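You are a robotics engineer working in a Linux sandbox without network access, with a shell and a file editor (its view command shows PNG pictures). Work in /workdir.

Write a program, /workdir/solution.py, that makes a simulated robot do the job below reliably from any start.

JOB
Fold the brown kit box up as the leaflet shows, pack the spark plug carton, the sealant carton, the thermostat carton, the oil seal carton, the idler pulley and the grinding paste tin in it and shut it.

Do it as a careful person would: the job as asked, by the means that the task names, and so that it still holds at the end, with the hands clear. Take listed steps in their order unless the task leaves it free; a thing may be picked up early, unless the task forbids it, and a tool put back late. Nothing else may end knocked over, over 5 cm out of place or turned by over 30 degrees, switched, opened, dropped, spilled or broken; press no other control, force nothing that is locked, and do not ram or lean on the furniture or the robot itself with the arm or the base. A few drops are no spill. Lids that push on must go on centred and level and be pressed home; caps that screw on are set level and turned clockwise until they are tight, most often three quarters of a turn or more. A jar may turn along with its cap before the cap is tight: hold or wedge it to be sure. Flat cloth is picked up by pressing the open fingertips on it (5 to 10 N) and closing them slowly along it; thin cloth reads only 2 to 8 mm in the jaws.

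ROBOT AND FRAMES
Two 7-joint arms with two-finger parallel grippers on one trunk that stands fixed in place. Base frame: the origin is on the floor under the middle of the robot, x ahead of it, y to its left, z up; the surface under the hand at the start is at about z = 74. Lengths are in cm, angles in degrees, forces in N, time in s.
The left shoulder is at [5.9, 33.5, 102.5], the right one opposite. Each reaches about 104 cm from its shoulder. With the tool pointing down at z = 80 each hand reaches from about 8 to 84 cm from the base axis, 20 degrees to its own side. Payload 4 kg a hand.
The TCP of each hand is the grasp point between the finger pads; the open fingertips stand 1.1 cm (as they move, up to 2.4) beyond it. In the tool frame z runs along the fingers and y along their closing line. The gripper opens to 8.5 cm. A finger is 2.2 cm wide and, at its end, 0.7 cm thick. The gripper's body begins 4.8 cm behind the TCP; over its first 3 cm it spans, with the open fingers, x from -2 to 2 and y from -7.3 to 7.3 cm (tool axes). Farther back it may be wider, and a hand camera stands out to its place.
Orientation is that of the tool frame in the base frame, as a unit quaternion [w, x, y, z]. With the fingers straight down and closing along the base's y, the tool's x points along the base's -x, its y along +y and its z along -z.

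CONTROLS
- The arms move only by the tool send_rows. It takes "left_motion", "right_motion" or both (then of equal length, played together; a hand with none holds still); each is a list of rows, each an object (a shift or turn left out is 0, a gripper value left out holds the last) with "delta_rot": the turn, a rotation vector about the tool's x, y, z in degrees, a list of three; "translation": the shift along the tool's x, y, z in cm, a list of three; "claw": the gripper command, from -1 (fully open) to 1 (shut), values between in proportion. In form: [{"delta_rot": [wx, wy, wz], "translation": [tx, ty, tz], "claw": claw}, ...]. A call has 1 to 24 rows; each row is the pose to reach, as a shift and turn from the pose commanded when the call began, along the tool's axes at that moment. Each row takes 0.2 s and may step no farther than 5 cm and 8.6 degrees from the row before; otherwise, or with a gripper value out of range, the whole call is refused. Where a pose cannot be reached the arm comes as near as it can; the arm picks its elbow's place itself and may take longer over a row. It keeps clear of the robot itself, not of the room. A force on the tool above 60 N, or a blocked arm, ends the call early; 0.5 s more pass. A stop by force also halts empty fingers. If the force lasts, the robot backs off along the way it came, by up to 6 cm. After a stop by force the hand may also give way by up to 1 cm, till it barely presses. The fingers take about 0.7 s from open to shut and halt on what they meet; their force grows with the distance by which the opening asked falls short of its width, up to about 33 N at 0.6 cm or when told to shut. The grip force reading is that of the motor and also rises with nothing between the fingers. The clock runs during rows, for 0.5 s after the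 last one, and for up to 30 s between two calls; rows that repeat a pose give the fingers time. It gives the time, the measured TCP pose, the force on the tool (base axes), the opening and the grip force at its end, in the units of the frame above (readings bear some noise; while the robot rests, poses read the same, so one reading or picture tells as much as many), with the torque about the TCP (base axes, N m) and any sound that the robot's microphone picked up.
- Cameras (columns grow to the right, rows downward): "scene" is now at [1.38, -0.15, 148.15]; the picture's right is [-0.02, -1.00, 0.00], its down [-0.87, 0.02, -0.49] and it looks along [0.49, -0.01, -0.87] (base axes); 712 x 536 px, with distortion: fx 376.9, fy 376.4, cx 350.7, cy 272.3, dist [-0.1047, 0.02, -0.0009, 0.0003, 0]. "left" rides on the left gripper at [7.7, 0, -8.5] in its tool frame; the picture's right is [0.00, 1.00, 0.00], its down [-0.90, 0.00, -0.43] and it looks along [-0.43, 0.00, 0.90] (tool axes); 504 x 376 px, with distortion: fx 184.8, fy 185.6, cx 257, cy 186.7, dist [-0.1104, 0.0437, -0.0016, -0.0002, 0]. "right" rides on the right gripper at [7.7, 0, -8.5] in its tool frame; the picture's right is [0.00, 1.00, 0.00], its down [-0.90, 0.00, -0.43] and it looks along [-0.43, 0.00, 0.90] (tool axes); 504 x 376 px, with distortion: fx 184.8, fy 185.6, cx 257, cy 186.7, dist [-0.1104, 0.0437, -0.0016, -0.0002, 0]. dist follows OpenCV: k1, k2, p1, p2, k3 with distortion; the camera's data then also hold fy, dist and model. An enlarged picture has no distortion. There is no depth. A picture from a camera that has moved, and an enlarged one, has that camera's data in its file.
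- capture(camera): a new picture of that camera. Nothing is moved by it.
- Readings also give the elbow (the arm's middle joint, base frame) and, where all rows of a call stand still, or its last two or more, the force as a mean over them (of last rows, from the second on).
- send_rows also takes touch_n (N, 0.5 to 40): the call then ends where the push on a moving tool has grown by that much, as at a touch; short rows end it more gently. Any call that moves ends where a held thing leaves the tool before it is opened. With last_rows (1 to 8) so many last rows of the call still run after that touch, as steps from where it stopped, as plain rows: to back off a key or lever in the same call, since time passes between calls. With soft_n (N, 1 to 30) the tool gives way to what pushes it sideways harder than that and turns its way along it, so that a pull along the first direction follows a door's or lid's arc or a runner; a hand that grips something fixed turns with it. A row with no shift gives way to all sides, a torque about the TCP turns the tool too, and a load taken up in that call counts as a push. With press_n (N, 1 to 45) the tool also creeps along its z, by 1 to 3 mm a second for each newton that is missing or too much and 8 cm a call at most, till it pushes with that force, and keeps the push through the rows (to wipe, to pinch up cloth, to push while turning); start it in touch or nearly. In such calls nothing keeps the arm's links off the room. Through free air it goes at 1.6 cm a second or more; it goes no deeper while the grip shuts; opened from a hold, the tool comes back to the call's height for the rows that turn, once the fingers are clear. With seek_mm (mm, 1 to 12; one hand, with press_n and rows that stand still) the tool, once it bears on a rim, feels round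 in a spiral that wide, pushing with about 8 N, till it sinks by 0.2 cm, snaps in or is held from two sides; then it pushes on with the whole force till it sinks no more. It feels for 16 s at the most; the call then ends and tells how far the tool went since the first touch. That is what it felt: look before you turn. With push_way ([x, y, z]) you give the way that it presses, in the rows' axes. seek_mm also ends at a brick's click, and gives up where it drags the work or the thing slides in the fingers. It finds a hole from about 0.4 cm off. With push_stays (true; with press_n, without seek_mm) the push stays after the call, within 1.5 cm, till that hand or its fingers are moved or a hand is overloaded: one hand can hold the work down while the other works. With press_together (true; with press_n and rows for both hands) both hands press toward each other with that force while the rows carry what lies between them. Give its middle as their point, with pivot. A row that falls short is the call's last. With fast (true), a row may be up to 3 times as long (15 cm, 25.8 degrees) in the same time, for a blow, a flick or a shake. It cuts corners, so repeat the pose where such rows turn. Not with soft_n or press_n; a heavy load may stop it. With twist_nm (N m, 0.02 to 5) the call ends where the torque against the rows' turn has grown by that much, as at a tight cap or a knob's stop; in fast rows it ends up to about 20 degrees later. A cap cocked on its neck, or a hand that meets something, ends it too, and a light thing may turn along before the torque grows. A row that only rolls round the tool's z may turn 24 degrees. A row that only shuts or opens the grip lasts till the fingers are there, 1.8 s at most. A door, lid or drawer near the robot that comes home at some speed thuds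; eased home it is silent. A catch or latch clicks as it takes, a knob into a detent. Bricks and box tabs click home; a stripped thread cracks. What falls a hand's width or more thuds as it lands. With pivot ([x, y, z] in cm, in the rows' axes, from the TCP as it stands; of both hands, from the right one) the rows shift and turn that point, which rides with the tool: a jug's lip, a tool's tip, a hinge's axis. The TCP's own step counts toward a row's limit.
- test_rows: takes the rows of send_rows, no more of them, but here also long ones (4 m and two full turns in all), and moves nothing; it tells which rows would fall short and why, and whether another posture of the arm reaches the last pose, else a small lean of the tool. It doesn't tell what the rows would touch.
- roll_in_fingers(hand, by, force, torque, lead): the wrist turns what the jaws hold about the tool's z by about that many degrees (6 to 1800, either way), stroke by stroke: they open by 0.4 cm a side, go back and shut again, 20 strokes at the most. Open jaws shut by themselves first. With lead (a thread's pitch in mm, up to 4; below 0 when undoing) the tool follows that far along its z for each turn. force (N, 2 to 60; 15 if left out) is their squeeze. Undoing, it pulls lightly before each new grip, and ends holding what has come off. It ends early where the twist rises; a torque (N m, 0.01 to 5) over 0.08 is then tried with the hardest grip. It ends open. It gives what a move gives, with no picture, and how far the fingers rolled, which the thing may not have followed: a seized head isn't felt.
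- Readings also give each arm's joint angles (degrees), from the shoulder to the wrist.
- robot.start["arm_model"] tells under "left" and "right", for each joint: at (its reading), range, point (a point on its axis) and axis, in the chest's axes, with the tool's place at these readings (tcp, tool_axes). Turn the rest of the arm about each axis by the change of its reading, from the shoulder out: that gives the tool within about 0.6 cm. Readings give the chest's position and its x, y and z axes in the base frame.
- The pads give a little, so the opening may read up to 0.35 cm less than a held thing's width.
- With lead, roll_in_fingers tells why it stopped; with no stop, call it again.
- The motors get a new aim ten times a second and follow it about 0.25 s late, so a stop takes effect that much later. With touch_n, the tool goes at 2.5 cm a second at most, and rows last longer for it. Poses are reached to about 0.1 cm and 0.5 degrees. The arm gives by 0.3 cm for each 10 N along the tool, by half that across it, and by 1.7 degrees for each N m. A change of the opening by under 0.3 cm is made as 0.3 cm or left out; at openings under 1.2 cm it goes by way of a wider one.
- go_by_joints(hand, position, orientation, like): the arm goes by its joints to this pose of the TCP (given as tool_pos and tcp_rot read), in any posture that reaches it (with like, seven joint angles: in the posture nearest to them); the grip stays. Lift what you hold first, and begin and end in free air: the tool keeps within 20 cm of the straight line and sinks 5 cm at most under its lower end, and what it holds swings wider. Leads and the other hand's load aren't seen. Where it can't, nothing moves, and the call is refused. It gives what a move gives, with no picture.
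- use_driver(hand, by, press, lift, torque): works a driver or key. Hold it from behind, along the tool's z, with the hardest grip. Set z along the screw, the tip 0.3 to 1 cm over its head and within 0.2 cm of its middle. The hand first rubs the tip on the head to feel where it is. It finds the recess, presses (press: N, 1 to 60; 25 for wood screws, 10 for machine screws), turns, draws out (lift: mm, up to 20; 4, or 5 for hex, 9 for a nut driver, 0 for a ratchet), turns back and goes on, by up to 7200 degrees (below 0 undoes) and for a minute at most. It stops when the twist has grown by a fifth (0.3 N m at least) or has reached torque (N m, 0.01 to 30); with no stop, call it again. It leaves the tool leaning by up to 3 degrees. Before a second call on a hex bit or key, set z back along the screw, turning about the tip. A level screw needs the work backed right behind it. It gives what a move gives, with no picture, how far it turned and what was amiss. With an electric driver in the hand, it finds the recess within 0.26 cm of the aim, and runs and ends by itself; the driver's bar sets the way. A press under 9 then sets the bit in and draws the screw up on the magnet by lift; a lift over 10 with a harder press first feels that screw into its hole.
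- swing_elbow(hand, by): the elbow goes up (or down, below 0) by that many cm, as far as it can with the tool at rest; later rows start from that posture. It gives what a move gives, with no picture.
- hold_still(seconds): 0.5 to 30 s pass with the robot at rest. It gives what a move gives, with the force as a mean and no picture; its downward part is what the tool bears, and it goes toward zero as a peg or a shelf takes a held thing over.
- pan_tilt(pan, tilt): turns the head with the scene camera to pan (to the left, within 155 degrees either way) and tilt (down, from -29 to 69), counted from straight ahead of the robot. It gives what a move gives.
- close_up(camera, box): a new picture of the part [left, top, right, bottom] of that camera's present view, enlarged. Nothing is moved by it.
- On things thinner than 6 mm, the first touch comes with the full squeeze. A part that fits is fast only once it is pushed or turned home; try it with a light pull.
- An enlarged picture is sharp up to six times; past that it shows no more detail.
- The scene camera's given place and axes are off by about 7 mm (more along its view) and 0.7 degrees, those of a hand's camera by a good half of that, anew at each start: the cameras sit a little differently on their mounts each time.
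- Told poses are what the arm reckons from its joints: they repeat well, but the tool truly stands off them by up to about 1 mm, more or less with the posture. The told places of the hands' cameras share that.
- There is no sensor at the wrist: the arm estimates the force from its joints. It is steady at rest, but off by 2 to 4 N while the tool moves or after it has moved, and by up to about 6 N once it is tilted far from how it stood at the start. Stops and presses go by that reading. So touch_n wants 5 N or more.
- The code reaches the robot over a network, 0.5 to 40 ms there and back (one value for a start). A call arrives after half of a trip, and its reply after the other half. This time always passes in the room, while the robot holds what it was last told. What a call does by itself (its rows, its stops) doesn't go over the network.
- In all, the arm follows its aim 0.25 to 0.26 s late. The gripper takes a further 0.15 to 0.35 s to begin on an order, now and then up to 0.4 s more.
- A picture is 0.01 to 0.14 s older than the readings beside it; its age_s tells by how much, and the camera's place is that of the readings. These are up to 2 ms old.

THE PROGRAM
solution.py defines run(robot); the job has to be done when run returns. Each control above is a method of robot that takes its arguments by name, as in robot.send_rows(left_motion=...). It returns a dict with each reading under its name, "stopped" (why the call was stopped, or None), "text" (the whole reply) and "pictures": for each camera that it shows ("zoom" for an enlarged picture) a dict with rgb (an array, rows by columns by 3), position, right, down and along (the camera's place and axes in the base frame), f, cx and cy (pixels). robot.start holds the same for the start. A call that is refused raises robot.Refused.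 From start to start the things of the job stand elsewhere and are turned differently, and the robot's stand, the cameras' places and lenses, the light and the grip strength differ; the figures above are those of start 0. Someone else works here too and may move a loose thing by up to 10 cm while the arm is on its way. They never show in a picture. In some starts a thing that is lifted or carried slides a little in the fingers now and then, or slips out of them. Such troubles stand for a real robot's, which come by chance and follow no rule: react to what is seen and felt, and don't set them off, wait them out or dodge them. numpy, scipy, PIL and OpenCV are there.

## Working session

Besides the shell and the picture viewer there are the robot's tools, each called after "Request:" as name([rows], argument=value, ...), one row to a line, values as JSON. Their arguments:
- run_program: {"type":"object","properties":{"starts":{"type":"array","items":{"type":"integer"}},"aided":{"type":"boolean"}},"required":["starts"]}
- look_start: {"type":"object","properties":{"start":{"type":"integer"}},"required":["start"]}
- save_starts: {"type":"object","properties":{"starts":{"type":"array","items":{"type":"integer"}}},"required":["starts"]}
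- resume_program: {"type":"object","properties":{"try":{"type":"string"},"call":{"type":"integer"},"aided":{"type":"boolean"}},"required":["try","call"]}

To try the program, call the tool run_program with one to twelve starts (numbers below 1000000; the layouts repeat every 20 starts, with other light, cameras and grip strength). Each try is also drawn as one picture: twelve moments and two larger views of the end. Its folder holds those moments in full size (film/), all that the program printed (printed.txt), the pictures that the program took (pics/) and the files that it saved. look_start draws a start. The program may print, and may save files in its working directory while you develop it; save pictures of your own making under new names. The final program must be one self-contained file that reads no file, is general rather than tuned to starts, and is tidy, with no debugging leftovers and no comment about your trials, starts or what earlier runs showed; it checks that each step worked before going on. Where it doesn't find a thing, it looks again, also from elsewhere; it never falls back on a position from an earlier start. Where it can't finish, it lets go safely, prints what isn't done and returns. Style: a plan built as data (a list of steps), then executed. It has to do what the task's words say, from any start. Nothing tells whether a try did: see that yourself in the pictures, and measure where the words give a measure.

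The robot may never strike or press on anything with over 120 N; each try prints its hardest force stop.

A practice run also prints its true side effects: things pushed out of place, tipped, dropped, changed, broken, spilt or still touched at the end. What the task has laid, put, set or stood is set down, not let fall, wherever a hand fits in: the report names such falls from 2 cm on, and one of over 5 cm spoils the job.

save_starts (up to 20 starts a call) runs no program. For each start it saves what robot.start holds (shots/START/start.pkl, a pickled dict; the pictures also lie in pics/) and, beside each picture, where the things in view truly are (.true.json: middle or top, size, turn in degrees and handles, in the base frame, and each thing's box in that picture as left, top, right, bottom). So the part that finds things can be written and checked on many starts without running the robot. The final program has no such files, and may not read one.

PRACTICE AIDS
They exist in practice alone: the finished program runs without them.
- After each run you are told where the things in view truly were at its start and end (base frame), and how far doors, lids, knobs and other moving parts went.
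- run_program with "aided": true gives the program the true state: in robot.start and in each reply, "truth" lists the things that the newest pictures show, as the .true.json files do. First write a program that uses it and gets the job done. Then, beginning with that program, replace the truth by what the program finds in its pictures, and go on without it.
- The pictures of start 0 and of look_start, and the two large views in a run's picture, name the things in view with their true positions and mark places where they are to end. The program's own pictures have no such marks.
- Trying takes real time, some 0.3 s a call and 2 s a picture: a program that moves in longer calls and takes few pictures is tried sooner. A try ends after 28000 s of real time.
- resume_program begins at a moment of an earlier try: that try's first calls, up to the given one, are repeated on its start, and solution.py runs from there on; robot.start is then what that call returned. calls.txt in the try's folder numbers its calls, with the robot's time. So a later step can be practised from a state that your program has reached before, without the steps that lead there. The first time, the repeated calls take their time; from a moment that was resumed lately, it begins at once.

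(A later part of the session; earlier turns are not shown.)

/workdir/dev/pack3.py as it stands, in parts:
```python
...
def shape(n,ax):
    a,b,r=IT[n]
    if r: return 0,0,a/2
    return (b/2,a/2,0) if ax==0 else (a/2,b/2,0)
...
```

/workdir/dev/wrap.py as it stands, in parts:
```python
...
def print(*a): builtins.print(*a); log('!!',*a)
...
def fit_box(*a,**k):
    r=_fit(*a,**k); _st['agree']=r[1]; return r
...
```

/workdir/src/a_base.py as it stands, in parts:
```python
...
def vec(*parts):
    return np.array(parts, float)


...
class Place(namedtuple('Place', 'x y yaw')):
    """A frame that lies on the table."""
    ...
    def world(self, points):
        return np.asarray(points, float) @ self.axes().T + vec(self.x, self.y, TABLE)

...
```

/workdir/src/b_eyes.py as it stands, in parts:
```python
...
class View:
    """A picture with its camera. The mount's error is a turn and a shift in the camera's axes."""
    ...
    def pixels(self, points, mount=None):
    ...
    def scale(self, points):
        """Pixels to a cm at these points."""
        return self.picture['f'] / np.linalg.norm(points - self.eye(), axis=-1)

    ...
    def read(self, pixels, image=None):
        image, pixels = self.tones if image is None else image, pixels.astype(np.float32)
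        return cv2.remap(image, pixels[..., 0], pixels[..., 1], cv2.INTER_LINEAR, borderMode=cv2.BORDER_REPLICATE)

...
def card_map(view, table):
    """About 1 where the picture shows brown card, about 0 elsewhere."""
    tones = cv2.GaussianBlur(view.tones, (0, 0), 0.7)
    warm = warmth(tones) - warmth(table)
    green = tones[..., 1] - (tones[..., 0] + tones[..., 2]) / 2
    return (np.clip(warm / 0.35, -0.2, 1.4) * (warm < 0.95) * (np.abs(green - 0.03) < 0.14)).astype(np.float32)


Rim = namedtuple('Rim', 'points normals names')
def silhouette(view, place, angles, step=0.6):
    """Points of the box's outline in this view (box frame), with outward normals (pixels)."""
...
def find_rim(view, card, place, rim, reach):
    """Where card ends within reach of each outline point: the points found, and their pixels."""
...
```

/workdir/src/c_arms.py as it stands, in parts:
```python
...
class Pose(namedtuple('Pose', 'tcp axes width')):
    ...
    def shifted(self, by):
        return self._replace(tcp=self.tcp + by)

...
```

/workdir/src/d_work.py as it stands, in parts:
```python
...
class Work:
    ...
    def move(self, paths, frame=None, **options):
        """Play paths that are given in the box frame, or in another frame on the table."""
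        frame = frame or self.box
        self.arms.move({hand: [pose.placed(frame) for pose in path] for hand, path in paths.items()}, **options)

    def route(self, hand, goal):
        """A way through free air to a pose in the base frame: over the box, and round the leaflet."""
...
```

```bash
cd /workdir; cat src/f_fold.py src/g_pack.py src/h_run.py
```

```text
# ---------------------------------------------------------------- folding

WALLS = {-1: 'near wall', 1: 'far wall'}


def holding(hand, spot, z, lean=25):
    return at(*spot, z, upright(own_side(hand), own_side(hand), lean))


def leaning(angle, camera=-1):
    """Fingers that close along y, with the wrist leant toward the lid's side."""
    return turn(-X, angle) @ upright(camera * X)


def take_places(work, hand, first, spot, lean=25):
    """One hand goes to its first pose while the other comes to press the card down at a spot."""
    other, before = OTHER[hand], work.box
    work.travel({hand: first.shifted(Z * max(0, 9 - first.tip()[2])).placed(before),
                 other: holding(other, spot, 9, lean).placed(before)})
    work.look()
    if work.box.away(before) > 2 or abs(work.box.yaw - before.yaw) > 8:
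        raise Trouble('the box has been moved')
    work.move({hand: [first], other: [holding(other, spot, z, lean) for z in (1.5, 0.3, -1.0)]})
    if work.arms.force(other)[2] < 8:
        raise Trouble(f'the {other} hand does not bear on the card')


def beside(name, camera):
    """Makes poses of the shut fingers by their distance out from a panel's hinge and their height."""
    panel = PANELS[name]
    hinge, out = vec(*panel.hinge, 0), vec(*panel.out, 0)
    return lambda r, z, tilt=0: tip_at(hinge + out * r + Z * z, turn(np.cross(out, Z), tilt) @ upright(camera))


def peel(work, hand, pose, length, spot, top=44):
    """Lift a flat panel's edge by friction, then get the fingertip under it and push it up."""
    edge = pose(length, 0).placed(work.box).tip()
    low = -0.1 if work.edge.local(edge)[0] < -0.5 else -0.6
    take_places(work, hand, pose(length + 1.6, 1.5, 8), spot)
    inward = [pose(length + r, z, 8) for r, z in ((1.6, 0.3), (1.6, low), (0.66, low), (-0.14, low), (-0.94, low))]
    upward = [pose(length * cos(a) - 0.94, length * sin(a), 8) for a in (0, 3, 7, *np.linspace(12, top, 7), top, top, top)]
    work.move({hand: inward + upward})
    under = [pose(length + r, z) for r, z in ((0.8, 3.5), (2.2, 1.4), (2, 0.1), (1, 0.1))]
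    onward = [pose(length * cos(a) - 0.275 - 0.005 * a, 0.1 + length * (sin(a) - sin(15))) for a in (15, 20, 27, 35, 45, 58)]
    work.move({hand: under + onward})


def crease(work, hand, name, length, bend, spot, camera=None):
    """Fold a panel well past its place and keep it there a while, as it springs back."""
    pose, radius = beside(name, own_side(hand) if camera is None else camera), length - 1.05

    def bent(angle):
        return pose(radius * cos(angle) + 0.15 * sin(angle) + 0.66,
                    min(radius - 0.8, 0.15 + radius * sin(angle) - 0.15 * cos(angle)))

    peel(work, hand, pose, length, spot)
    work.move({hand: [bent(a) for a in np.linspace(95, bend, 8)] + [bent(bend)] * 16})
    work.move({hand: [bent(a) for a in np.linspace(bend, 95, 4)[1:]] + [pose(2.2, length + 1.5)]})


def raise_side_wall(work, first):
    side = work.first_side if first else -work.first_side
    crease(work, 'right', WALLS[side], 5.35, 182, (-6 * side, 1))
    ears = [name for name, panel in PANELS.items() if panel.parent == WALLS[side]]
    work.angles.update(dict.fromkeys(ears, -30))
    work.loose.update(ears)
    work.confirm(WALLS[side], 78, 102)


def move_blank(work):
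    """Take the blank by its standing wall and bring it to the station."""
    def grip(z, width):
        return at(10.65 * work.first_side, 0, z, upright(own_side('right')), width)

    if work.box.away(work.station) < 0.6 and abs(work.box.yaw - work.station.yaw) < 2:
        return
    work.travel({'right': grip(9, 3.5).placed(work.box)})
    work.look()
    held = grip(2.6, SHUT)
    work.move({'right': [grip(9, 3.5), held.opened(3.5)] + [held] * 4})
    if not 0.12 < work.arms.measured('right').width < 0.7:
        raise Trouble('the wall is not in the fingers')
    way = [held.shifted(0.4 * Z).placed(place) for place in glide(work.box, work.station)]
    work.arms.move({'right': way + [held.placed(work.station)] * 2})
    work.box = work.station
    work.move({'right': [held.opened(3.5)] * 3 + [grip(9, 3.5)]})
    work.stand_aside('right')
    work.look()
    if work.box.away(work.station) > 1 or abs(work.box.yaw - work.station.yaw) > 3:
        raise Trouble('the blank is not at the station')


def fold_ear(work, hand, side):
    """Sweep the inner finger round a side wall's ear. Each hand does the ears of its own side."""
    end = SIDE[hand]

    def pose(out, along, width=4.2, z=2.0):
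        return at(side * (10.65 + out + width / 2), end * (7.82 + along), z,
                  upright(own_side(hand), own_side(hand), 25), width)

    take_places(work, hand, pose(6, 1.5, 1.5), (0, -4 * end))
    sweep = [pose(*point) for point in (
        (5, 2.8, 2.4), (4, 3.8, 3.3), (2.7, 4.9), (1.4, 5.4), (0.2, 5.4), (-1, 5, 4.2, 1.8), (-1.9, 4.2, 4.2, 1.8),
        (-2.6, 3.2), (-3.1, 1.85, 4.2, 2.3), (-3.1, 0.6, 4.2, 2.5), (-3.1, -0.6, 3.7, 2.3), (-2.8, -1.7, 3.1),
        (-2.1, -2.7, 2.4), (-1.7, -3.1, 1.85))]
    work.move({hand: sweep + sweep[-1:] * 10})
    work.move({hand: [pose(-3, -2.2), pose(-3.2, -1.5), pose(-3.2, 1), pose(-3.2, 3), pose(-3.2, 5, 4.2, 8)]})
    work.confirm(f"{'near' if side < 0 else 'far'} {'front' if end < 0 else 'back'} ear", 72, 105)


def straddle(y, z, width, lean, x=4.5):
    """The right hand open across the front wall, given by the tip of its outer finger."""
    return at(x, y + width / 2 * cos(lean), z + width / 2 * sin(lean), turn(X, lean) @ upright(X), width)


def raise_front_wall(work):
    """Stand the inner wall up, take it in the fingers and swing the front wall up by it."""
    def pose(r, z, tilt=0):
        return beside('inner wall', X)(r - 0.33, z, tilt)

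    def grip(angle, lean, width, along=3.0, back=0.0):
        return at(0, -back - 8.15 - 5.97 * cos(angle) + along * sin(lean), 0.2 + 5.97 * sin(angle) + along * cos(lean),
                  leaning(lean, 1), width)

    peel(work, 'right', pose, 5.35, (0, 3.5), top=50)
    push = [pose(r, z) for r, z in ((0.5, 3.6), (-1.5, 3.4), (-3, 2.6), (-3, 2.6), (-3, 2.6), (-1, 3.6), (1.5, 6.5))]
    work.move({'right': push + [grip(0, 0, 6, 7, 1)] * 2 + [grip(0, 0, 6, 3, 1)] + [grip(0, 0, SHUT)] * 5})
    if not 0.12 < work.arms.measured('right').width < 0.7:
        raise Trouble('the inner wall is not in the fingers')
    work.move({'right': [grip(a, 0.2 * a, SHUT) for a in (6, 14, 24, 36, 48, 60, 72, 84, 84, 84, 84, 84)]})
    work.move({'right': [grip(84, 17, 4)] * 3 + [grip(70, 14, 4, 5), grip(60, 10, 4, 7.5), at(0, -18.5, 12, upright(X), 4),
                                                 straddle(-19, 6, 5, 58), straddle(-17, 3.5, 5, 58)]})


def latch_front_wall(work):
    """Roll the inner wall over the ears, then press on the top and squeeze till its tabs click in."""
    def pinch(width, z=1.5):
        return at(4.5, -8.3 + max(width, 0.93) / 2, z, upright(X), width)

    def press(z, y=-7.9):
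        return at(-6.5, y, z, upright(Y, unit(vec(-0.5, 1, 0)), 32))

    work.move({'right': [straddle(-12, 3.7, 5, 58), straddle(-10, 4.3, 5, 58)]
               + [straddle(-8.3, 4.5, width, 58) for width in (5, 4.5, 4, 3.5, 3.2, 3.2)]})
    work.move({'right': [straddle(-8.3, *key) for key in (
        (4.3, 2.8, 45), (4.0, 2.4, 30), (3.6, 2.1, 15), (3.0, 2.1, 0), (2.0, 2.1, 0), (1.5, 2.1, 0))]})
    work.move({'left': [holding('left', spot, z) for spot, z in (((0, 3.5), 1), ((-2, 4), 8), ((-6.5, 4), 8))]})
    work.arms.settle('left')
    work.move({'left': [press(z) for z in (8.5, 7, 6.2, 5.0, 4.2, 3.5, 3.5)]})
    work.arms.clicks = 0
    for _ in range(6):
        work.move({'right': [pinch(1.5)] * 3 + [pinch(SHUT)] * 5})
        work.move({'right': [pinch(1.5)] * 4})
        if work.arms.clicks >= 2:
            break
    work.move({'left': [press(8), press(9, 4)]})
    work.move({'right': [pinch(2.4)] * 3 + [pinch(4, 3), pinch(4, 8)]})


def close_front(work):
    raise_front_wall(work)
    latch_front_wall(work)
    work.angles.update({'wall top': 88, 'inner wall': 92})
    work.confirm('front wall', 82, 98)


def fold_wing(work, side):
    name = 'near wing' if side < 0 else 'far wing'
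    crease(work, 'left', name, 4.5, 170, (-4 * side, 21.5))
    work.confirm(name, 86, 108)


def fold_flap(work):
    crease(work, 'left', 'flap', 4.35, 115, (0, 16.5), camera=-X)
    work.confirm('flap', 35, 85)


def on_lid(back, lid, along, inward, x=0.0):
    """A point by its distance along the lid from the hinge, and off the lid's inner face."""
    return vec(x, 8.16 + 5.32 * cos(back) + along * cos(back + lid) - inward * sin(back + lid),
               0.15 + 5.32 * sin(back) + along * sin(back + lid) + inward * cos(back + lid))


def raise_lid(work):
    """Lift the lid by its near wing, then push it upright from behind to crease the back wall's hinge."""
    def grip(angle, width, inward=1.9):
        axes = turn(vec(0, cos(angle), sin(angle)), 4) @ turn(-X, 25 - 0.72 * angle) @ upright(Y)
        return tip_at(on_lid(angle, 0, 8.5, inward, -10.3 + 0.06 * inward), axes, width)

    def push(angle):
        return tip_at(on_lid(angle, 0, 12, -0.6), leaning(50))

    take_places(work, 'left', grip(0, 3, 6.5), (2, 1.5), lean=18)
    work.move({'left': [grip(0, 3)] + [grip(0, SHUT)] * 4})
    if not 0.12 < work.arms.measured('left').width < 0.7:
        raise Trouble('the wing is not in the fingers')
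    work.move({'left': [grip(a, SHUT) for a in (3, 8, 14, 20, 28, 36, 44, 52, 60)] + [grip(68, SHUT)] * 11})
    work.angles['back wall'] = 22
    work.loose.update(('back wall', 'lid', 'flap', 'near wing', 'far wing'))
    work.move({'left': [grip(68, 3)] * 3 + [grip(64, 3, 5), grip(60, 3, 9), at(-10, 12, 26, upright(Y)),
                                            at(0, 30, 22, leaning(30)), at(0, 32, 10, leaning(50)), at(0, 28, 4, leaning(50))]})
    work.move({'left': [push(a) for a in (15, 25, 35, 45, 55, 65, 75, 85)] + [push(93)] * 9})
    work.move({'left': [push(a) for a in (80, 65, 50, 38, 25)] + [at(0, 33, 6, leaning(50))]})
    work.confirm('back wall', 20, 60)


def shut_lid(work):
    """The left hand swings the lid over and presses it home; the right one tucks the flap in."""
    def push(back, lid):
        return tip_at(on_lid(back, lid, 11, -0.5), leaning(50 - 0.3 * lid))

    def steady(z, y=-7.35):
        return at(0, y, z, leaning(-55, 1))

    def tuck(lid, flap, along=2.3):
        point = on_lid(90, lid, 15.25 + along * cos(flap) + 0.15 * sin(flap), along * sin(flap) - 0.15 * cos(flap))
        return tip_at(point + vec(0, -0.38, -0.54), leaning(-55, 1))

    work.travel({'left': at(0, 33, 10, leaning(50)).placed(work.box), 'right': steady(9).placed(work.box)})
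    work.look()
    work.move({'left': [at(0, 29, 4, leaning(50)), push(25, 0)], 'right': [steady(z) for z in (9, 7, 6, 5.3)]})
    work.move({'left': [push(a, 0) for a in (35, 45, 55, 65, 75, 85, 90)] + [push(90, a) for a in (10, 20, 30, 36, 42, 48)]})
    work.move({'right': [steady(7, -9), steady(7, -14)]})
    work.move({'left': [push(90, a) for a in (56, 64, 69, 69)]})
    work.move({'right': [tuck(69, 50, 3.2)] + [tuck(69, flap) for flap in (70, 90, 105, 115, 115)]})
    work.move({'left': [push(90, a) for a in (72, 75, 78, 80, 80)], 'right': [tuck(a, 115) for a in (71, 73, 75, 77, 77)]})
    work.move({'right': [tuck(77, 115).shifted(vec(0, -2, 0.3)), steady(9, -15)]})
    work.move({'left': [push(90, a) for a in (84, 88, 91)] + [push(90, 93)] * 15})
    work.move({'left': [push(90, 93).shifted(Z * z) for z in (0.5, 1, 2, 4, 8)]})
    work.angles.update({'back wall': 90, 'flap': 90})
    work.loose.clear()
    work.confirm('lid', 86, 98)

# ---------------------------------------------------------------- packing

# A grip in a part's own frame: the hand camera's bearing, the lean about the closing line, the
# lean across it, the shift toward the camera, the fingertips' height and the opening to spare.
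Grip = namedtuple('Grip', 'bearing lean side shift depth spare')
# A part is set down at the first point of its track, then slid along it; the fingers close across.
Slot = namedtuple('Slot', 'across shift track')
SLOTS = {
    'spark plug carton': Slot('x', 0, [(-4.2, -1), (-6.3, -2.3)]),
    'idler pulley': Slot('x', 0, [(-0.3, 3.9), (-1.5, 4.75), (-6.1, 4.75)]),
    'sealant carton': Slot('y', 1.8, [(3.4, 3.3), (3.4, 5.8)]),
    'thermostat carton': Slot('x', 0, [(3.8, -2), (6.1, -3.9)]),
    'grinding paste tin': Slot('x', 0, [(0.5, 1.1), (1.5, 1.6), (6.4, 1.6)]),
    'oil seal carton': Slot('y', 0, [(-0.3, -1.4)])}


def in_box(work, place):
    x, y, _ = work.box.local(place.world(0 * Z))
    return bool(work.angles.get('front wall')) and abs(x) < 10 and abs(y) < 7.5


def grip_pose(work, name, grip, place, spare=None):
    """The hand on a part that lies at this place; with no opening to spare it is shut."""
    width = PARTS[name].width
    axes = turn(Z, grip.bearing) @ upright(X)
    tip = axes[:, 0] * grip.shift + Z * (grip.depth + CARD * in_box(work, place))
    axes = turn(axes[:, 1], grip.lean) @ turn(axes[:, 0], grip.side) @ axes
    return tip_at(tip, axes, width).opened(SHUT if spare is None else min(WIDE, width + spare)).placed(place)


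def hover(work, name, grip):
    pose = grip_pose(work, name, grip, work.parts[name], WIDE)
    return pose.shifted(-8.5 * pose.axes[:, 2])


def nearer_hand(work, name):
    return 'left' if work.box.local(work.parts[name].world(0 * Z))[1] > 6 else 'right'


def choose_grip(work, name, hand):
    """The most upright grip that is within reach and leaves room for the hand."""
    part, place, blocks = PARTS[name], work.parts[name], work.blocks(name)
    period = 15 if part.band is None else 90 if part.length == part.width else 180
    options = []
    for bearing, lean, side, spare in product(
            range(0, 360, period), range(-18, 25, 6), range(-18, 19, 6), (2.6, 1.4)):
        swing = abs(wrapped(place.yaw + bearing - 90 * SIDE[hand]))
        depth = min(1.0, part.height / 3) + abs(sin(side)) * (part.width + spare) / 3
        if swing <= 100:
            cost = 0.002 * swing + 0.03 * abs(lean) + 0.06 * abs(side) + 0.4 * (spare < 2)
            options.append((cost, Grip(bearing, lean, side, SLOTS[name].shift, depth, spare)))
    best = (np.inf, None)
    for cost, grip in sorted(options):
        if cost >= best[0]:
            break
        pose = grip_pose(work, name, grip, place, grip.spare)
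        if 26.5 < np.linalg.norm(pose.wrist() - SHOULDERS[hand]) < 71:
            gap = min(block.gap(pose.body()) for block in blocks)
            best = min(best, (cost + 3 * max(0, 1 - gap) + 10 * max(0, -gap), grip))
    if best[1] is None:
        raise Trouble(f'the {name} is out of reach')
    return best[1]


def spot_part(work, view, name, near, span):
    """Look for a part in a view, and note where it lies. Tells whether it was there."""
    score, place = find_part(view, name, near, span)
    if score > 0.5:
        work.parts[name] = place
    return score > 0.5


def locate(work, name, view=None):
    """Search the table for a part: with the scene camera, then from elsewhere with the hands' cameras."""
    middle = Place(58, -8, 0)
    if view and spot_part(work, view, name, middle, 66):
        return
    work.travel({hand: parked(hand) for hand in HANDS})
    if spot_part(work, work.view('scene'), name, middle, 66):
        return
    for x, y in ((0, 0), (0, 35), (0, -30), (18, 35), (18, -30)):
        hand = 'left' if y > 0 else 'right'
        goal = at(x, y, 22, upright(own_side(hand)), WIDE).placed(work.box)
        work.travel({hand: goal, OTHER[hand]: parked(OTHER[hand])})
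        if spot_part(work, work.view(hand), name, Place(*goal.tcp[:2], 0), 28):
            return
    raise Trouble(f'the {name} is not to be seen')


def sight(work, name, hand, grip=None):
    """Bring a hand over a part and measure the part's place with its camera. Gives a grip for it."""
    for _ in range(4):
        aimed = work.parts[name]
        work.travel({hand: hover(work, name, grip or choose_grip(work, name, hand))})
        view = work.view(hand)
        if not (spot_part(work, view, name, aimed, 3) or spot_part(work, view, name, aimed, 14)):
            locate(work, name)
        elif work.parts[name].away(aimed) < 2.5:
            return choose_grip(work, name, hand)
        grip = None
    raise Trouble(f'the {name} does not lie still')


def take(work, name, hand, grip):
    """Come down round a part, gently, and shut the fingers on it."""
    place, width = work.parts[name], PARTS[name].width
    around = grip_pose(work, name, grip, place, grip.spare)
    work.arms.move({hand: [around.shifted(-height * around.axes[:, 2]) for height in (7.5, 3.2, 3.2)]})
    work.arms.move({hand: [around]}, step=1.1, touch_n=12)
    work.arms.move({hand: [around.opened(SHUT)] * 2})
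    if abs(work.arms.measured(hand).width - width + 0.1) > 0.45:
        raise Trouble(f'the {name} is not in the fingers')


def let_go(work, name, hand, spare=1.0):
    pose = work.arms.aims[hand].opened(PARTS[name].width + spare)
    work.arms.move({hand: [pose] * 3 + [pose.shifted(5 * Z)]})
    work.carried.pop(hand, None)


def carry(work, name, hand, grip, level, goal):
    """Pick a part up with one grip and set it down, flat, with the levelled one."""
    take(work, name, hand, grip)
    start, end = work.arms.aims[hand], grip_pose(work, name, level, goal)
    work.carried[hand] = (name, start)
    work.arms.move({hand: [start.shifted(Z), start.shifted(3.5 * Z)] + work.route(hand, end.shifted(4.5 * Z))[1:]},
                   carrying=True)
    if work.arms.measured(hand).width < PARTS[name].width - 0.6:
        raise Trouble(f'the {name} has slipped out')
    work.arms.move({hand: [end.shifted(Z * z) for z in (2.5, 1.2, 0.4, 0)]}, carrying=True)
    work.parts[name] = goal
    let_go(work, name, hand, 1.4)


def slot_place(work, name, hand, point, bearing):
    """The place of a part that is held at this bearing, at a point of its track."""
    camera = 90 * SIDE[hand] if SLOTS[name].across == 'x' else 180
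    return Place(*work.box.world((*point, 0))[:2], work.box.yaw + camera - bearing)


def slide_grip(work, name):
    """A grip high on a part in the box, so that the knuckles clear the walls."""
    part = PARTS[name]
    bearing = wrapped(slot_place(work, name, 'right', (0, 0), 0).yaw - work.parts[name].yaw)
    if part.band:
        period = 90 if part.length == part.width else 180
        bearing = period * round(bearing / period)
    return Grip(bearing, 0, 0, SLOTS[name].shift, min(1.6, part.height - 0.7), 1.4)


def pack(work, name):
    """Carry a part into the box, then slide it to its place there with the right hand."""
    track = SLOTS[name].track
    if not in_box(work, work.parts[name]):
        hand = nearer_hand(work, name)
        grip = sight(work, name, hand)
        work.look()
        level = grip._replace(side=0, depth=min(1.0, PARTS[name].height / 3))
        carry(work, name, hand, grip, level, slot_place(work, name, hand, track[0], grip.bearing))
        work.stand_aside('left')
    for _ in range(3):
        sight(work, name, 'right', slide_grip(work, name))
        if not in_box(work, work.parts[name]):
            raise Trouble(f'the {name} is not in the box')
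        grip = slide_grip(work, name)
        places = [slot_place(work, name, 'right', point, grip.bearing) for point in track]
        short = work.parts[name].away(places[-1])
        if short < 0.6:
            return work.stand_aside('right')
        take(work, name, 'right', grip)
        way = [grip_pose(work, name, grip, place).shifted(0.1 * Z) for place in places[1 if short > 1.5 else -1:] or places]
        work.arms.move({'right': way}, step=1.0, carrying=True)
        work.parts[name] = places[-1]
        let_go(work, name, 'right', 0.7)
    raise Trouble(f'the {name} does not stay in its place')

# ---------------------------------------------------------------- the plan

Step = namedtuple('Step', 'name skill arguments', defaults=[()])
TRIES = 3
PLAN = [
    Step('turn the wrists over', turn_wrists),
    Step('find the blank', find_blank),
    Step('find the parts', survey),
    Step('choose where to fold', choose_station),
    Step('clear the way', clear_the_way),
    Step('raise the first side wall', raise_side_wall, (True,)),
    Step('move the blank', move_blank),
    Step('raise the second side wall', raise_side_wall, (False,)),
    Step('fold the far front ear in', fold_ear, ('right', 1)),
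    Step('fold the near front ear in', fold_ear, ('right', -1)),
    Step('fold the far back ear in', fold_ear, ('left', 1)),
    Step('fold the near back ear in', fold_ear, ('left', -1)),
    Step('roll the front wall over the ears', close_front),
    Step('fold the near wing', fold_wing, (-1,)),
    Step('fold the far wing', fold_wing, (1,)),
    Step('fold the flap', fold_flap),
    Step('raise the lid', raise_lid),
    *(Step(f'pack the {name}', pack, (name,)) for name in SLOTS),
    Step('shut the lid', shut_lid)]


def recover(work):
    """Put back what is still held, let go of the card, and bring the hands clear."""
    arms = work.arms
    arms.settle(*HANDS)
    for hand, (name, start) in list(work.carried.items()):
        if arms.measured(hand).width > 1.5:
            work.travel({hand: start.shifted(3.5 * Z)})
            arms.move({hand: [start.shifted(Z), start]})
            let_go(work, name, hand)
        work.carried.pop(hand, None)
    for hand in HANDS:
        pose = arms.measured(hand)
        if pose.width > 0.12:
            pose = pose.opened(min(WIDE, pose.width + 1.5))
        arms.move({hand: [pose] * 3 + [pose.shifted(Z * max(0, TABLE + 12 - pose.tip()[2]))]})
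    if work.box:
        work.stand_aside(*HANDS)


def attempt(work, step):
    for _ in range(TRIES):
        try:
            step.skill(work, *step.arguments)
            return True
        except Trouble as trouble:
            print(f'{step.name}: {trouble}')
        try:
            recover(work)
        except Trouble as trouble:
            print(f'clearing the hands: {trouble}')
    return False


def run(robot):
    work = Work(robot)
    for number, step in enumerate(PLAN):
        if not attempt(work, step):
            print('Not done:', '; '.join(left.name for left in PLAN[number:]))
            return
    print('The box is folded, packed and shut.')
```

```bash
cd /workdir; cat dev/wrap.py dev/mk.py; tail -25 runs/058_start0/calls.txt; ls runs/058_start0 runs/058_start0/film | head -150
```

```text
# ======================= development wrapper
import pickle, builtins, base64, time as _time
np.set_printoptions(precision=2, suppress=True, linewidth=220)
_log=open('log.txt','w'); _st={'n':0,'truth':{},'k':0,'step':''}
def log(*a): _log.write(' '.join(str(np.round(x,2)) if isinstance(x,(float,np.floating)) else str(x) for x in a)+'\n'); _log.flush()
def print(*a): builtins.print(*a); log('!!',*a)
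TN={'near wall':'left side','far wall':'right side','near wing':'left lid wing','far wing':'right lid wing','flap':'lid flap'}
def tname(n): return 'brown kit box '+TN.get(n,n.replace('near','left').replace('far','right'))
def tangles(): return {n:_st['truth'][tname(n)]['now'] for n in PANELS if tname(n) in _st['truth']}
def short(): return ' '.join(f"{''.join(w[0] for w in n.split()) if ' ' in n and 'wing' not in n else n.replace('near ','n').replace('far ','f') if 'wing' in n else n}={v:.0f}" if n!='front wall' else f'FW={v:.0f}' for n,v in tangles().items() if abs(v)>1.5 and n in _st['seen'])
def tbox():
    b=_st['truth'].get('brown kit box')
    if not b: return None
    ys=[]
    for n in('near wall','far wall','front wall','back wall'):
        t=_st['truth'].get(tname(n))
        if t and n in _st['seen']: ys.append(b['yaw']+wrapped(heading(t['axis'])-b['yaw'],90))
    return Place(*b['centre'][:2],float(np.mean(ys+[b['yaw']])))
_call=Arms.call
def _c(self,control,**k):
    r=_call(self,control,**k); _st['n']+=1
    if r.get('truth'):
        _st['truth'].update({t['name']:t for t in r['truth']}); names={t['name'] for t in r['truth']}; _st['seen']={n for n in PANELS if tname(n) in names}; _st['names']=names
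    h=re.findall(r'heard:.*',r['text'])
    if control=='send_rows' and (OPT.get('verbose') and any(v in _st['step'] for v in OPT['verbose']) or r['stopped'] or h):
        w=_st['work']; B=w.box or Place(0,0,0)
        log('   ',_st['n'],f"{r['clock']:.0f}s",short() if _st['truth'] else '',*[f"|{x[0]} tip{B.local(self.measured(x).tip()).round(1)} F{(self.force(x)@B.axes()).round()} w{self.measured(x).width:.2f}" for x in HANDS if x+'_motion' in k],*h,(r['stopped'] or '')[:90])
    if control=='send_rows' and re.search('short|reach',r['text']): log('    TEXT',[l for l in r['text'].split('\n') if re.search('short|reach',l)],self.now['left_joint angles'],self.now['right_joint angles'])
    if control=='send_rows':
        for x in HANDS:
            q=np.abs(r[x+'_joint angles']); m=(vec(175,126,175,145,175,117,175)-q); _st['jm']=min(_st.get('jm',(99,'')),(round(m.min()),f'{x[0]}{m.argmin()+1}'))
            _st['fm']=max(_st.get('fm',0),np.linalg.norm(r[x+'_ft_force']))
    return r
Arms.call=_c
_view=Work.view
def _v(self,camera,around=None):
    v=_view(self,camera,around); _st['k']+=1; v.k=_st['k']
    if OPT.get('save',1):
        pic={k:x for k,x in v.picture.items() if k!='rgb'}
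        pickle.dump(dict(pic=pic,png=cv2.imencode('.png',np.asarray(v.picture['rgb']))[1],hidden=cv2.imencode('.png',v.hidden)[1],camera=camera,mount=v.mount,step=_st['step'],box=self.box and tuple(self.box),angles=dict(self.angles),loose=set(self.loose),
          parts={k:tuple(p) for k,p in self.parts.items()},tables=self.tables,tbox=_st['truth'] and tbox() and tuple(tbox()),tangles=tangles(),truth={k:t for k,t in _st['truth'].items() if k in _st.get('names',())},edge=self.edge and tuple(self.edge),leaflet=self.leaflet and tuple(self.leaflet),n=_st['n']),open(f'view{v.k:03}.pkl','wb'))
    return v
Work.view=_v
_fit=fit_box
def fit_box(*a,**k):
    r=_fit(*a,**k); _st['agree']=r[1]; return r
_look=Work.look
def _l(self):
    before=self.box; v=_look(self); t=_st['truth'] and tbox()
    log('    look',v.k,f"agree {_st['agree']:.2f} moved",vec(*self.box)-before,*(['err',vec(*self.box)-t] if t else []))
    if OPT.get('true_box'): self.box=t
    return v
Work.look=_l
_hinge=Work.hinge
def _h(self,view,name):
    t=tangles().get(name); m=_hinge(self,view,name) if 'hinge_angle' in globals() else None
    log('    hinge',view.k,name,'true',t,'seen',m,'|',short() if t is not None else '')
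    return t if OPT.get('true_hinges') else m
Work.hinge=_h
_spot=spot_part
def spot_part(work,view,name,near,span,*a):
    t=_st['truth'].get(name); ok=None
    if not OPT.get('true_parts'): ok=_spot(work,view,name,near,span,*a)
    else:
        if t: work.parts[name]=Place(*t['centre'][:2],t['yaw'])
        ok=bool(t)
    p=work.parts.get(name); B=work.box
    log('    part',view.k,name[:7],ok,f"score {_st.get('score',0):.2f}",*(['at',(B.local(p.world(0*Z))[:2] if in_box(work,p) else vec(p.x,p.y)).round(1)] if p else []),*(['err',vec(p.x-t['centre'][0],p.y-t['centre'][1],wrapped(p.yaw-t['yaw'],90) if PARTS[name].band else 0).round(1),f"z{t['centre'][2]-74:.1f} tilt",t['tilt']] if t and p else []))
    return ok
_fp=find_part
def find_part(*a,**k):
    r=_fp(*a,**k); _st['score']=r[0]; return r
def _pack_state(w):
    d={k:v for k,v in w.__dict__.items() if k not in('arms','overview','parts','carried')}
    d={k:(('Place',tuple(v)) if isinstance(v,Place) else v) for k,v in d.items()}
    o=w.overview
    return dict(d=d,parts={k:tuple(p) for k,p in w.parts.items()},aims={h:tuple(p) for h,p in w.arms.aims.items()},leaflet=w.arms.leaflet and tuple(w.arms.leaflet),truth=_st['truth'],
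       overview=o and (dict(o.picture,rgb=None),cv2.imencode('.jpg',np.asarray(o.picture['rgb']))[1],o.mount))
def run(robot):
    work=Work(robot); _st['work']=work; first=0; _st['seen']=set(PANELS)
    if robot.start.get('truth'): _st['truth'].update({t['name']:t for t in robot.start['truth']})
    if STATE:
        first,n,s=pickle.loads(base64.b64decode(STATE)); _st['n']=n
        for k,v in s['d'].items(): setattr(work,k,Place(*v[1]) if isinstance(v,tuple) and v[:1]==('Place',) else v)
        work.parts={k:Place(*p) for k,p in s['parts'].items()}; work.arms.aims={h:Pose(*p) for h,p in s['aims'].items()}; work.arms.leaflet=s['leaflet'] and Block(*s['leaflet'])
        if s['overview']: work.overview=View(dict(s['overview'][0],rgb=cv2.imdecode(s['overview'][1],1)),'scene',s['overview'][2])
        if robot.start.get('truth'): _st['truth']={**s['truth'],**_st['truth']}
    for number,step in enumerate(PLAN):
        if number<first or number in OPT.get('skip',()): continue
        if number>OPT.get('last',99): break
        pickle.dump((number,_st['n'],_pack_state(work)),open(f'state{number:02}.pkl','wb')); _st['step']=step.name; _st.pop('jm',0); _st.pop('fm',0)
        log(f"#{number} {step.name} call {_st['n']} t={work.arms.now['clock']:.0f}")
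        ok=attempt(work,step)
        if step.skill is find_blank and work.box: log('    mounts',*[v.round(2) for v in work.mounts.values()],*(['err',vec(*work.box)-tbox()] if _st['truth'] else []))
        if step.skill is choose_station: log('    box',vec(*work.box),'edge',vec(*work.edge),'leaflet',vec(*work.leaflet),'station',vec(*work.station),work.first_side)
        if _st.get('jm',(99,))[0]<8 or _st.get('fm',0)>40: log('    joint margin',_st.get('jm'),'force',_st.get('fm'))
        if not ok:
            print('Not done:', step.name); return
    log('END',work.arms.now['clock'],short() if _st['truth'] else '')
    if 'extra' in globals(): extra(work)
# usage: mk.py [final] ['dict(...)' options] [state.pkl] [extra.py]
import sys,glob,base64,pickle,py_compile
src=''.join(open(f).read() for f in sorted(glob.glob('/workdir/src/*.py')))
if 'final' not in sys.argv:
    opt='{}'; st=None; extra=''
    for a in sys.argv[1:]:
        if a.endswith('.pkl'): b=open(a,'rb').read(); st=base64.b64encode(b).decode(); print('resume at call',pickle.loads(b)[1])
        elif a.endswith('.py'): extra+=open(a).read()
        else: opt=f'dict({a})'
    src+=f'\nOPT={opt}\nSTATE={st!r}\n'+open('/workdir/dev/wrap.py').read()+extra
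open('/workdir/solution.py','w').write(src); py_compile.compile('/workdir/solution.py',doraise=True)
139 313.0 s send_rows
140 316.3 s send_rows
141 318.6 s send_rows
142 318.7 s capture
143 319.8 s send_rows
144 321.7 s send_rows
145 323.8 s send_rows
146 325.6 s send_rows
147 327.3 s send_rows
148 329.3 s send_rows
149 331.4 s send_rows
150 331.5 s capture
151 332.8 s send_rows
152 332.9 s capture
153 334.6 s send_rows
154 336.0 s send_rows
155 338.4 s send_rows
156 340.7 s send_rows
157 340.8 s capture
158 340.8 s close_up
159 340.9 s capture
160 341.1 s close_up
161 342.5 s send_rows
162 343.9 s send_rows
163 346.2 s send_rows
runs/058_start0:
calls.txt
film
film.png
log.txt
pics
printed.txt
solution.py
state00.pkl
state01.pkl
state02.pkl
state03.pkl
state04.pkl
state05.pkl
state06.pkl
state07.pkl
state08.pkl
state09.pkl
state10.pkl
state11.pkl
state12.pkl
state13.pkl
state14.pkl
state15.pkl
state16.pkl
state17.pkl
view001.pkl
view002.pkl
view003.pkl
view004.pkl
view005.pkl
view006.pkl
view007.pkl
view008.pkl
view009.pkl
view010.pkl
view011.pkl
view012.pkl
view013.pkl
view014.pkl
view015.pkl
view016.pkl
view017.pkl
view018.pkl
view019.pkl
view020.pkl
view021.pkl
view022.pkl
view023.pkl
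view024.pkl
view025.pkl
view026.pkl
view027.pkl
view028.pkl
view029.pkl
view030.pkl
view031.pkl
view032.pkl
view033.pkl
view034.pkl
view035.pkl
view036.pkl
view037.pkl
view038.pkl
view039.pkl
view040.pkl
view041.pkl

runs/058_start0/film:
00_0s.png
01_23s.png
02_50s.png
03_70s.png
04_91s.png
05_119s.png
06_146s.png
07_183s.png
08_216s.png
09_260s.png
10_316s.png
11_346s.png
```

```bash
cd /workdir; cat > dev/show.py <<'EOF'
# show.py run_dir out.png k1 k2 ... : montage of saved views
import sys,pickle,cv2,numpy as np
d=sys.argv[1]; ims=[]
for k in sys.argv[3:]:
    dd=d
    if ':' in k: dd,k=k.split(':'); dd='runs/'+dd
    v=pickle.load(open(f'{dd}/view{int(k):03}.pkl','rb'))
    im=cv2.imdecode(v['png'],1)[...,::-1].copy()
    s=min(660/im.shape[1],500/im.shape[0]); im=cv2.resize(im,None,fx=s,fy=s,interpolation=cv2.INTER_AREA)
    c=np.zeros((500,660,3),np.uint8); c[:im.shape[0],:im.shape[1]]=im[:500,:660]
    cv2.putText(c,f"{k} {v['camera']} {v['step']}",(5,15),0,0.5,(0,255,255),1); ims.append(c)
n=3 if len(ims)>4 else 2
while len(ims)%n: ims.append(np.zeros_like(ims[0]))
cv2.imwrite(sys.argv[2],np.vstack([np.hstack(ims[i:i+n]) for i in range(0,len(ims),n)]))
EOF
python3 dev/show.py runs/058_start0 /tmp/a.png 32 33 34 35 36 37; cat runs/058_start0/printed.txt | tail -20
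```

```text
pack the spark plug carton: the spark plug carton is not in the fingers
pack the spark plug carton: the spark plug carton is not in the box
pack the spark plug carton: the box is not to be seen as it should be
Not done: pack the spark plug carton
```

View /tmp/a.png

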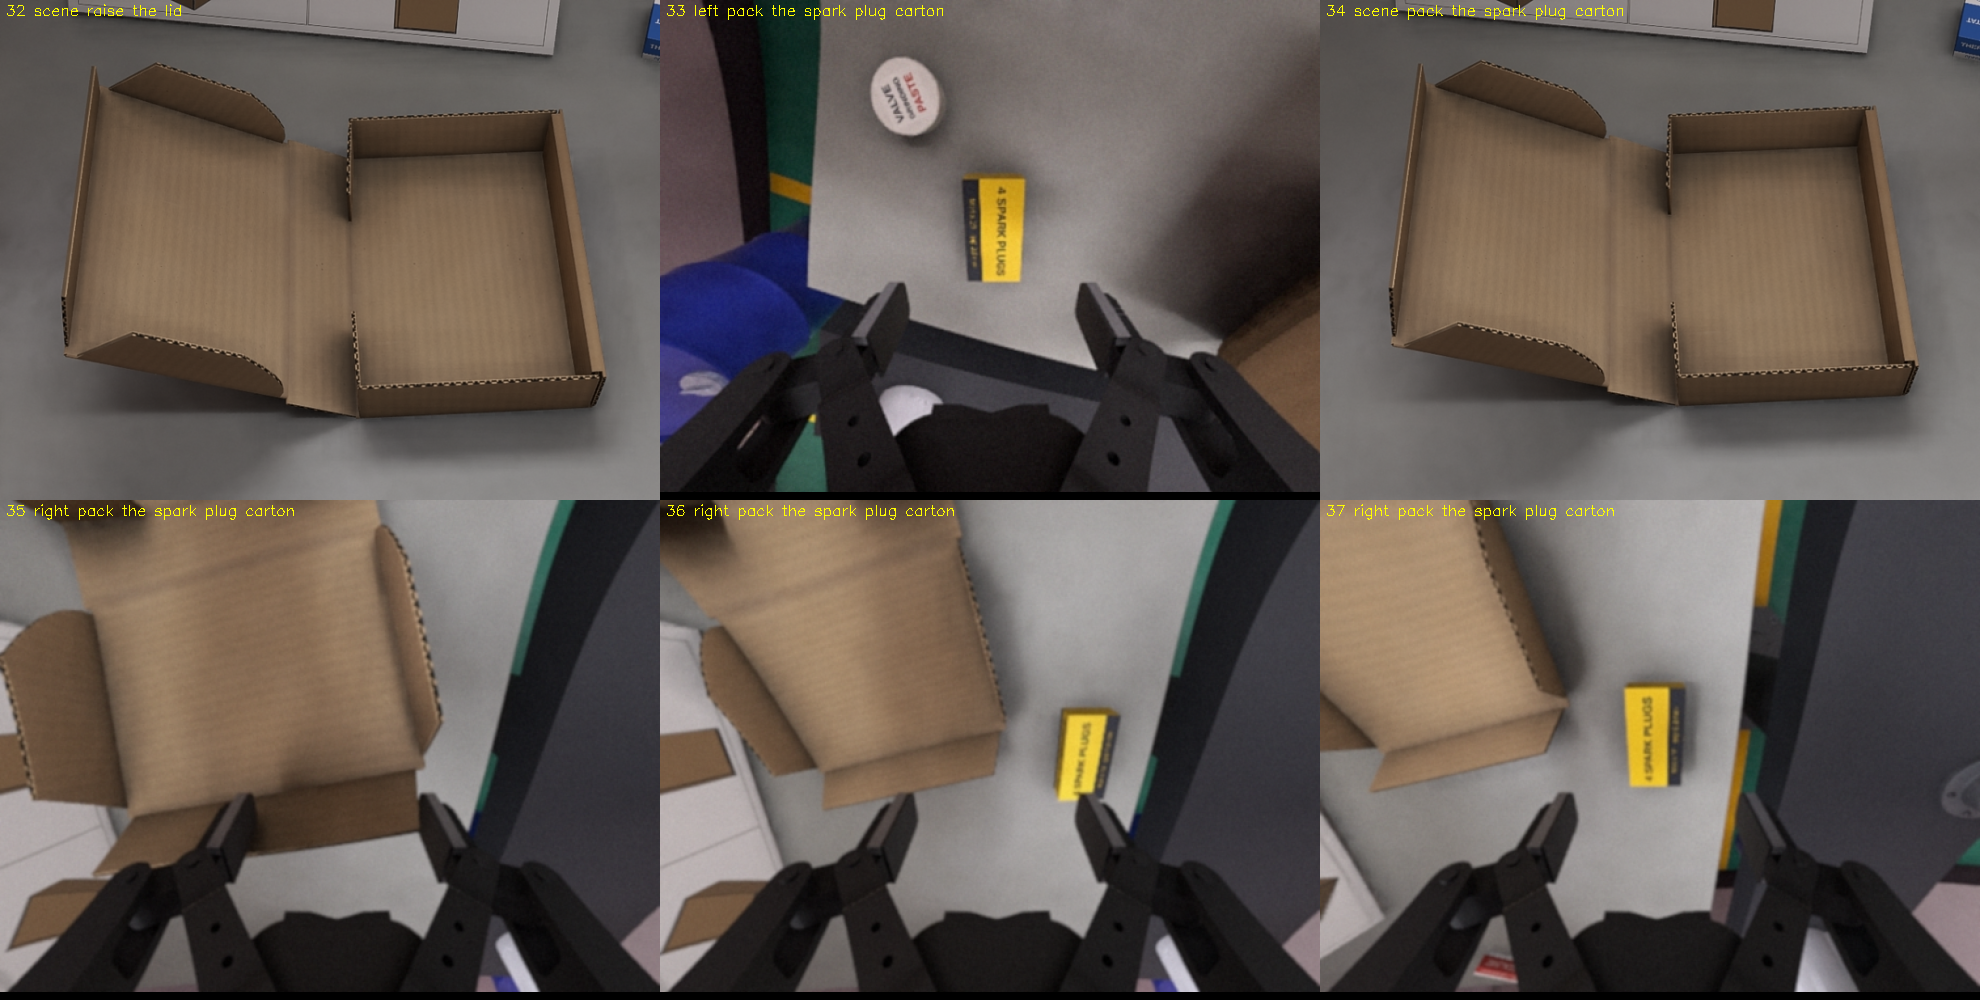

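```bash
cd /workdir; python3 - <<'EOF'
import re
s=open('src/g_pack.py').read()
s=s.replace("""    work.arms.move({hand: [start.shifted(Z), start.shifted(3.5 * Z)] + work.route(hand, end.shifted(4.5 * Z))[1:]},
                   carrying=True)""","""    work.arms.move({hand: [start.shifted(Z)] + work.route(hand, end.shifted(4.5 * Z))}, carrying=True)""")
open('src/g_pack.py','w').write(s)
EOF
cat > dev/off.py <<'EOF'
# offline helpers: exec the source, load saved views
import glob,pickle,sys,time
exec(''.join(open(f).read() for f in sorted(glob.glob('/workdir/src/*.py'))))
np.set_printoptions(precision=2,suppress=True,linewidth=200)
def load(f):
    d=pickle.load(open(f,'rb'))
    v=View(dict(d['pic'],rgb=cv2.imdecode(d['png'],1)),d['camera'],d['mount']); v.hidden=cv2.imdecode(d['hidden'],0); v.d=d; v.f=f
    v.zoom=d['camera']=='scene' and d['pic'].get('dist') is None
    return v
def files(*pats): return [f for p in pats for f in sorted(glob.glob(f'/workdir/runs/{p}/view*.pkl'))]
def bgr(v): return np.ascontiguousarray(np.asarray(v.picture['rgb'])[...,::-1])
EOF
cat > dev/t1.py <<'EOF'
exec(open('/workdir/dev/off.py').read())
ims=[]
for f in ['runs/058_start0/view030.pkl','runs/058_start0/view022.pkl','runs/058_start3/view073.pkl','runs/058_start3/view072.pkl']:
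    v=load(f); d=v.d; im=bgr(v); print(im.shape,v.scale(Place(*d['box']).world(0*Z)))
    card=card_map(v,d['tables']['scene'])
    p,a=fit_box(v,card,Place(*d['box']),d['angles'],d['loose']); print(a,vec(*p)-d['tbox'],d['angles'],d['loose'])
    rim=silhouette(v,p,d['angles']); firm=~np.isin(rim.names,list(d['loose']))
    seen,found=find_rim(v,card,p,Rim(*(x[firm] for x in rim)),0.35)
    for q,ff in zip(v.pixels(p.world(rim.points)),firm): cv2.circle(im,tuple(q.round().astype(int)),1,(0,0,255) if ff else (255,0,0),-1)
    for q in found: cv2.circle(im,tuple(q.round().astype(int)),1,(0,255,0),-1)
    c=np.zeros((560,730,3),np.uint8); c[:im.shape[0],:im.shape[1]]=im[:560,:730]; ims.append(c)
cv2.imwrite('/tmp/a.png',np.vstack([np.hstack(ims[:2]),np.hstack(ims[2:])]))
EOF
python3 dev/t1.py
```

```text
(539, 712, 3) 14.484788406228601
0.36936936936936937 [-0.15  0.39  2.68] {'near front ear': 88.3, 'near back ear': 87.9, 'near wall': 89.8, 'far front ear': 88.7, 'far back ear': 87.0, 'far wall': 89.0, 'wall top': 88, 'inner wall': 92, 'front wall': 89.5, 'near wing': 90.9, 'far wing': 91.2, 'flap': 66.2, 'back wall': 40.0} {'back wall', 'far wing', 'near wing', 'lid', 'flap'}
(539, 712, 3) 12.93079938081895
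0.99644128113879 [-0.05  0.01  0.54] {'near front ear': 88.3, 'near back ear': 87.9, 'near wall': 89.8, 'far front ear': 88.7, 'far back ear': 87.0, 'far wall': 89.0, 'wall top': 88, 'inner wall': 92, 'front wall': 90.0} {'front wall'}
(539, 712, 3) 18.702073487420876
0.8681818181818182 [-0.03 -0.06  0.06] {'near front ear': 88.8, 'near back ear': 88.0, 'near wall': 89.5, 'far front ear': 88.8, 'far back ear': 87.8, 'far wall': 88.1, 'wall top': 88, 'inner wall': 92, 'front wall': 89.5, 'near wing': 91.8, 'far wing': 90.9, 'flap': 90, 'back wall': 90, 'lid': 92.0} {'lid'}
(539, 712, 3) 14.512528377045713
0.5789473684210527 [-0.02 -0.08 -0.3 ] {'near front ear': 88.8, 'near back ear': 88.0, 'near wall': 89.5, 'far front ear': 88.8, 'far back ear': 87.8, 'far wall': 88.1, 'wall top': 88, 'inner wall': 92, 'front wall': 89.5, 'near wing': 91.8, 'far wing': 90.9, 'flap': 67.1, 'back wall': 33.8} {'far wing', 'near wing', 'lid', 'flap'}
```

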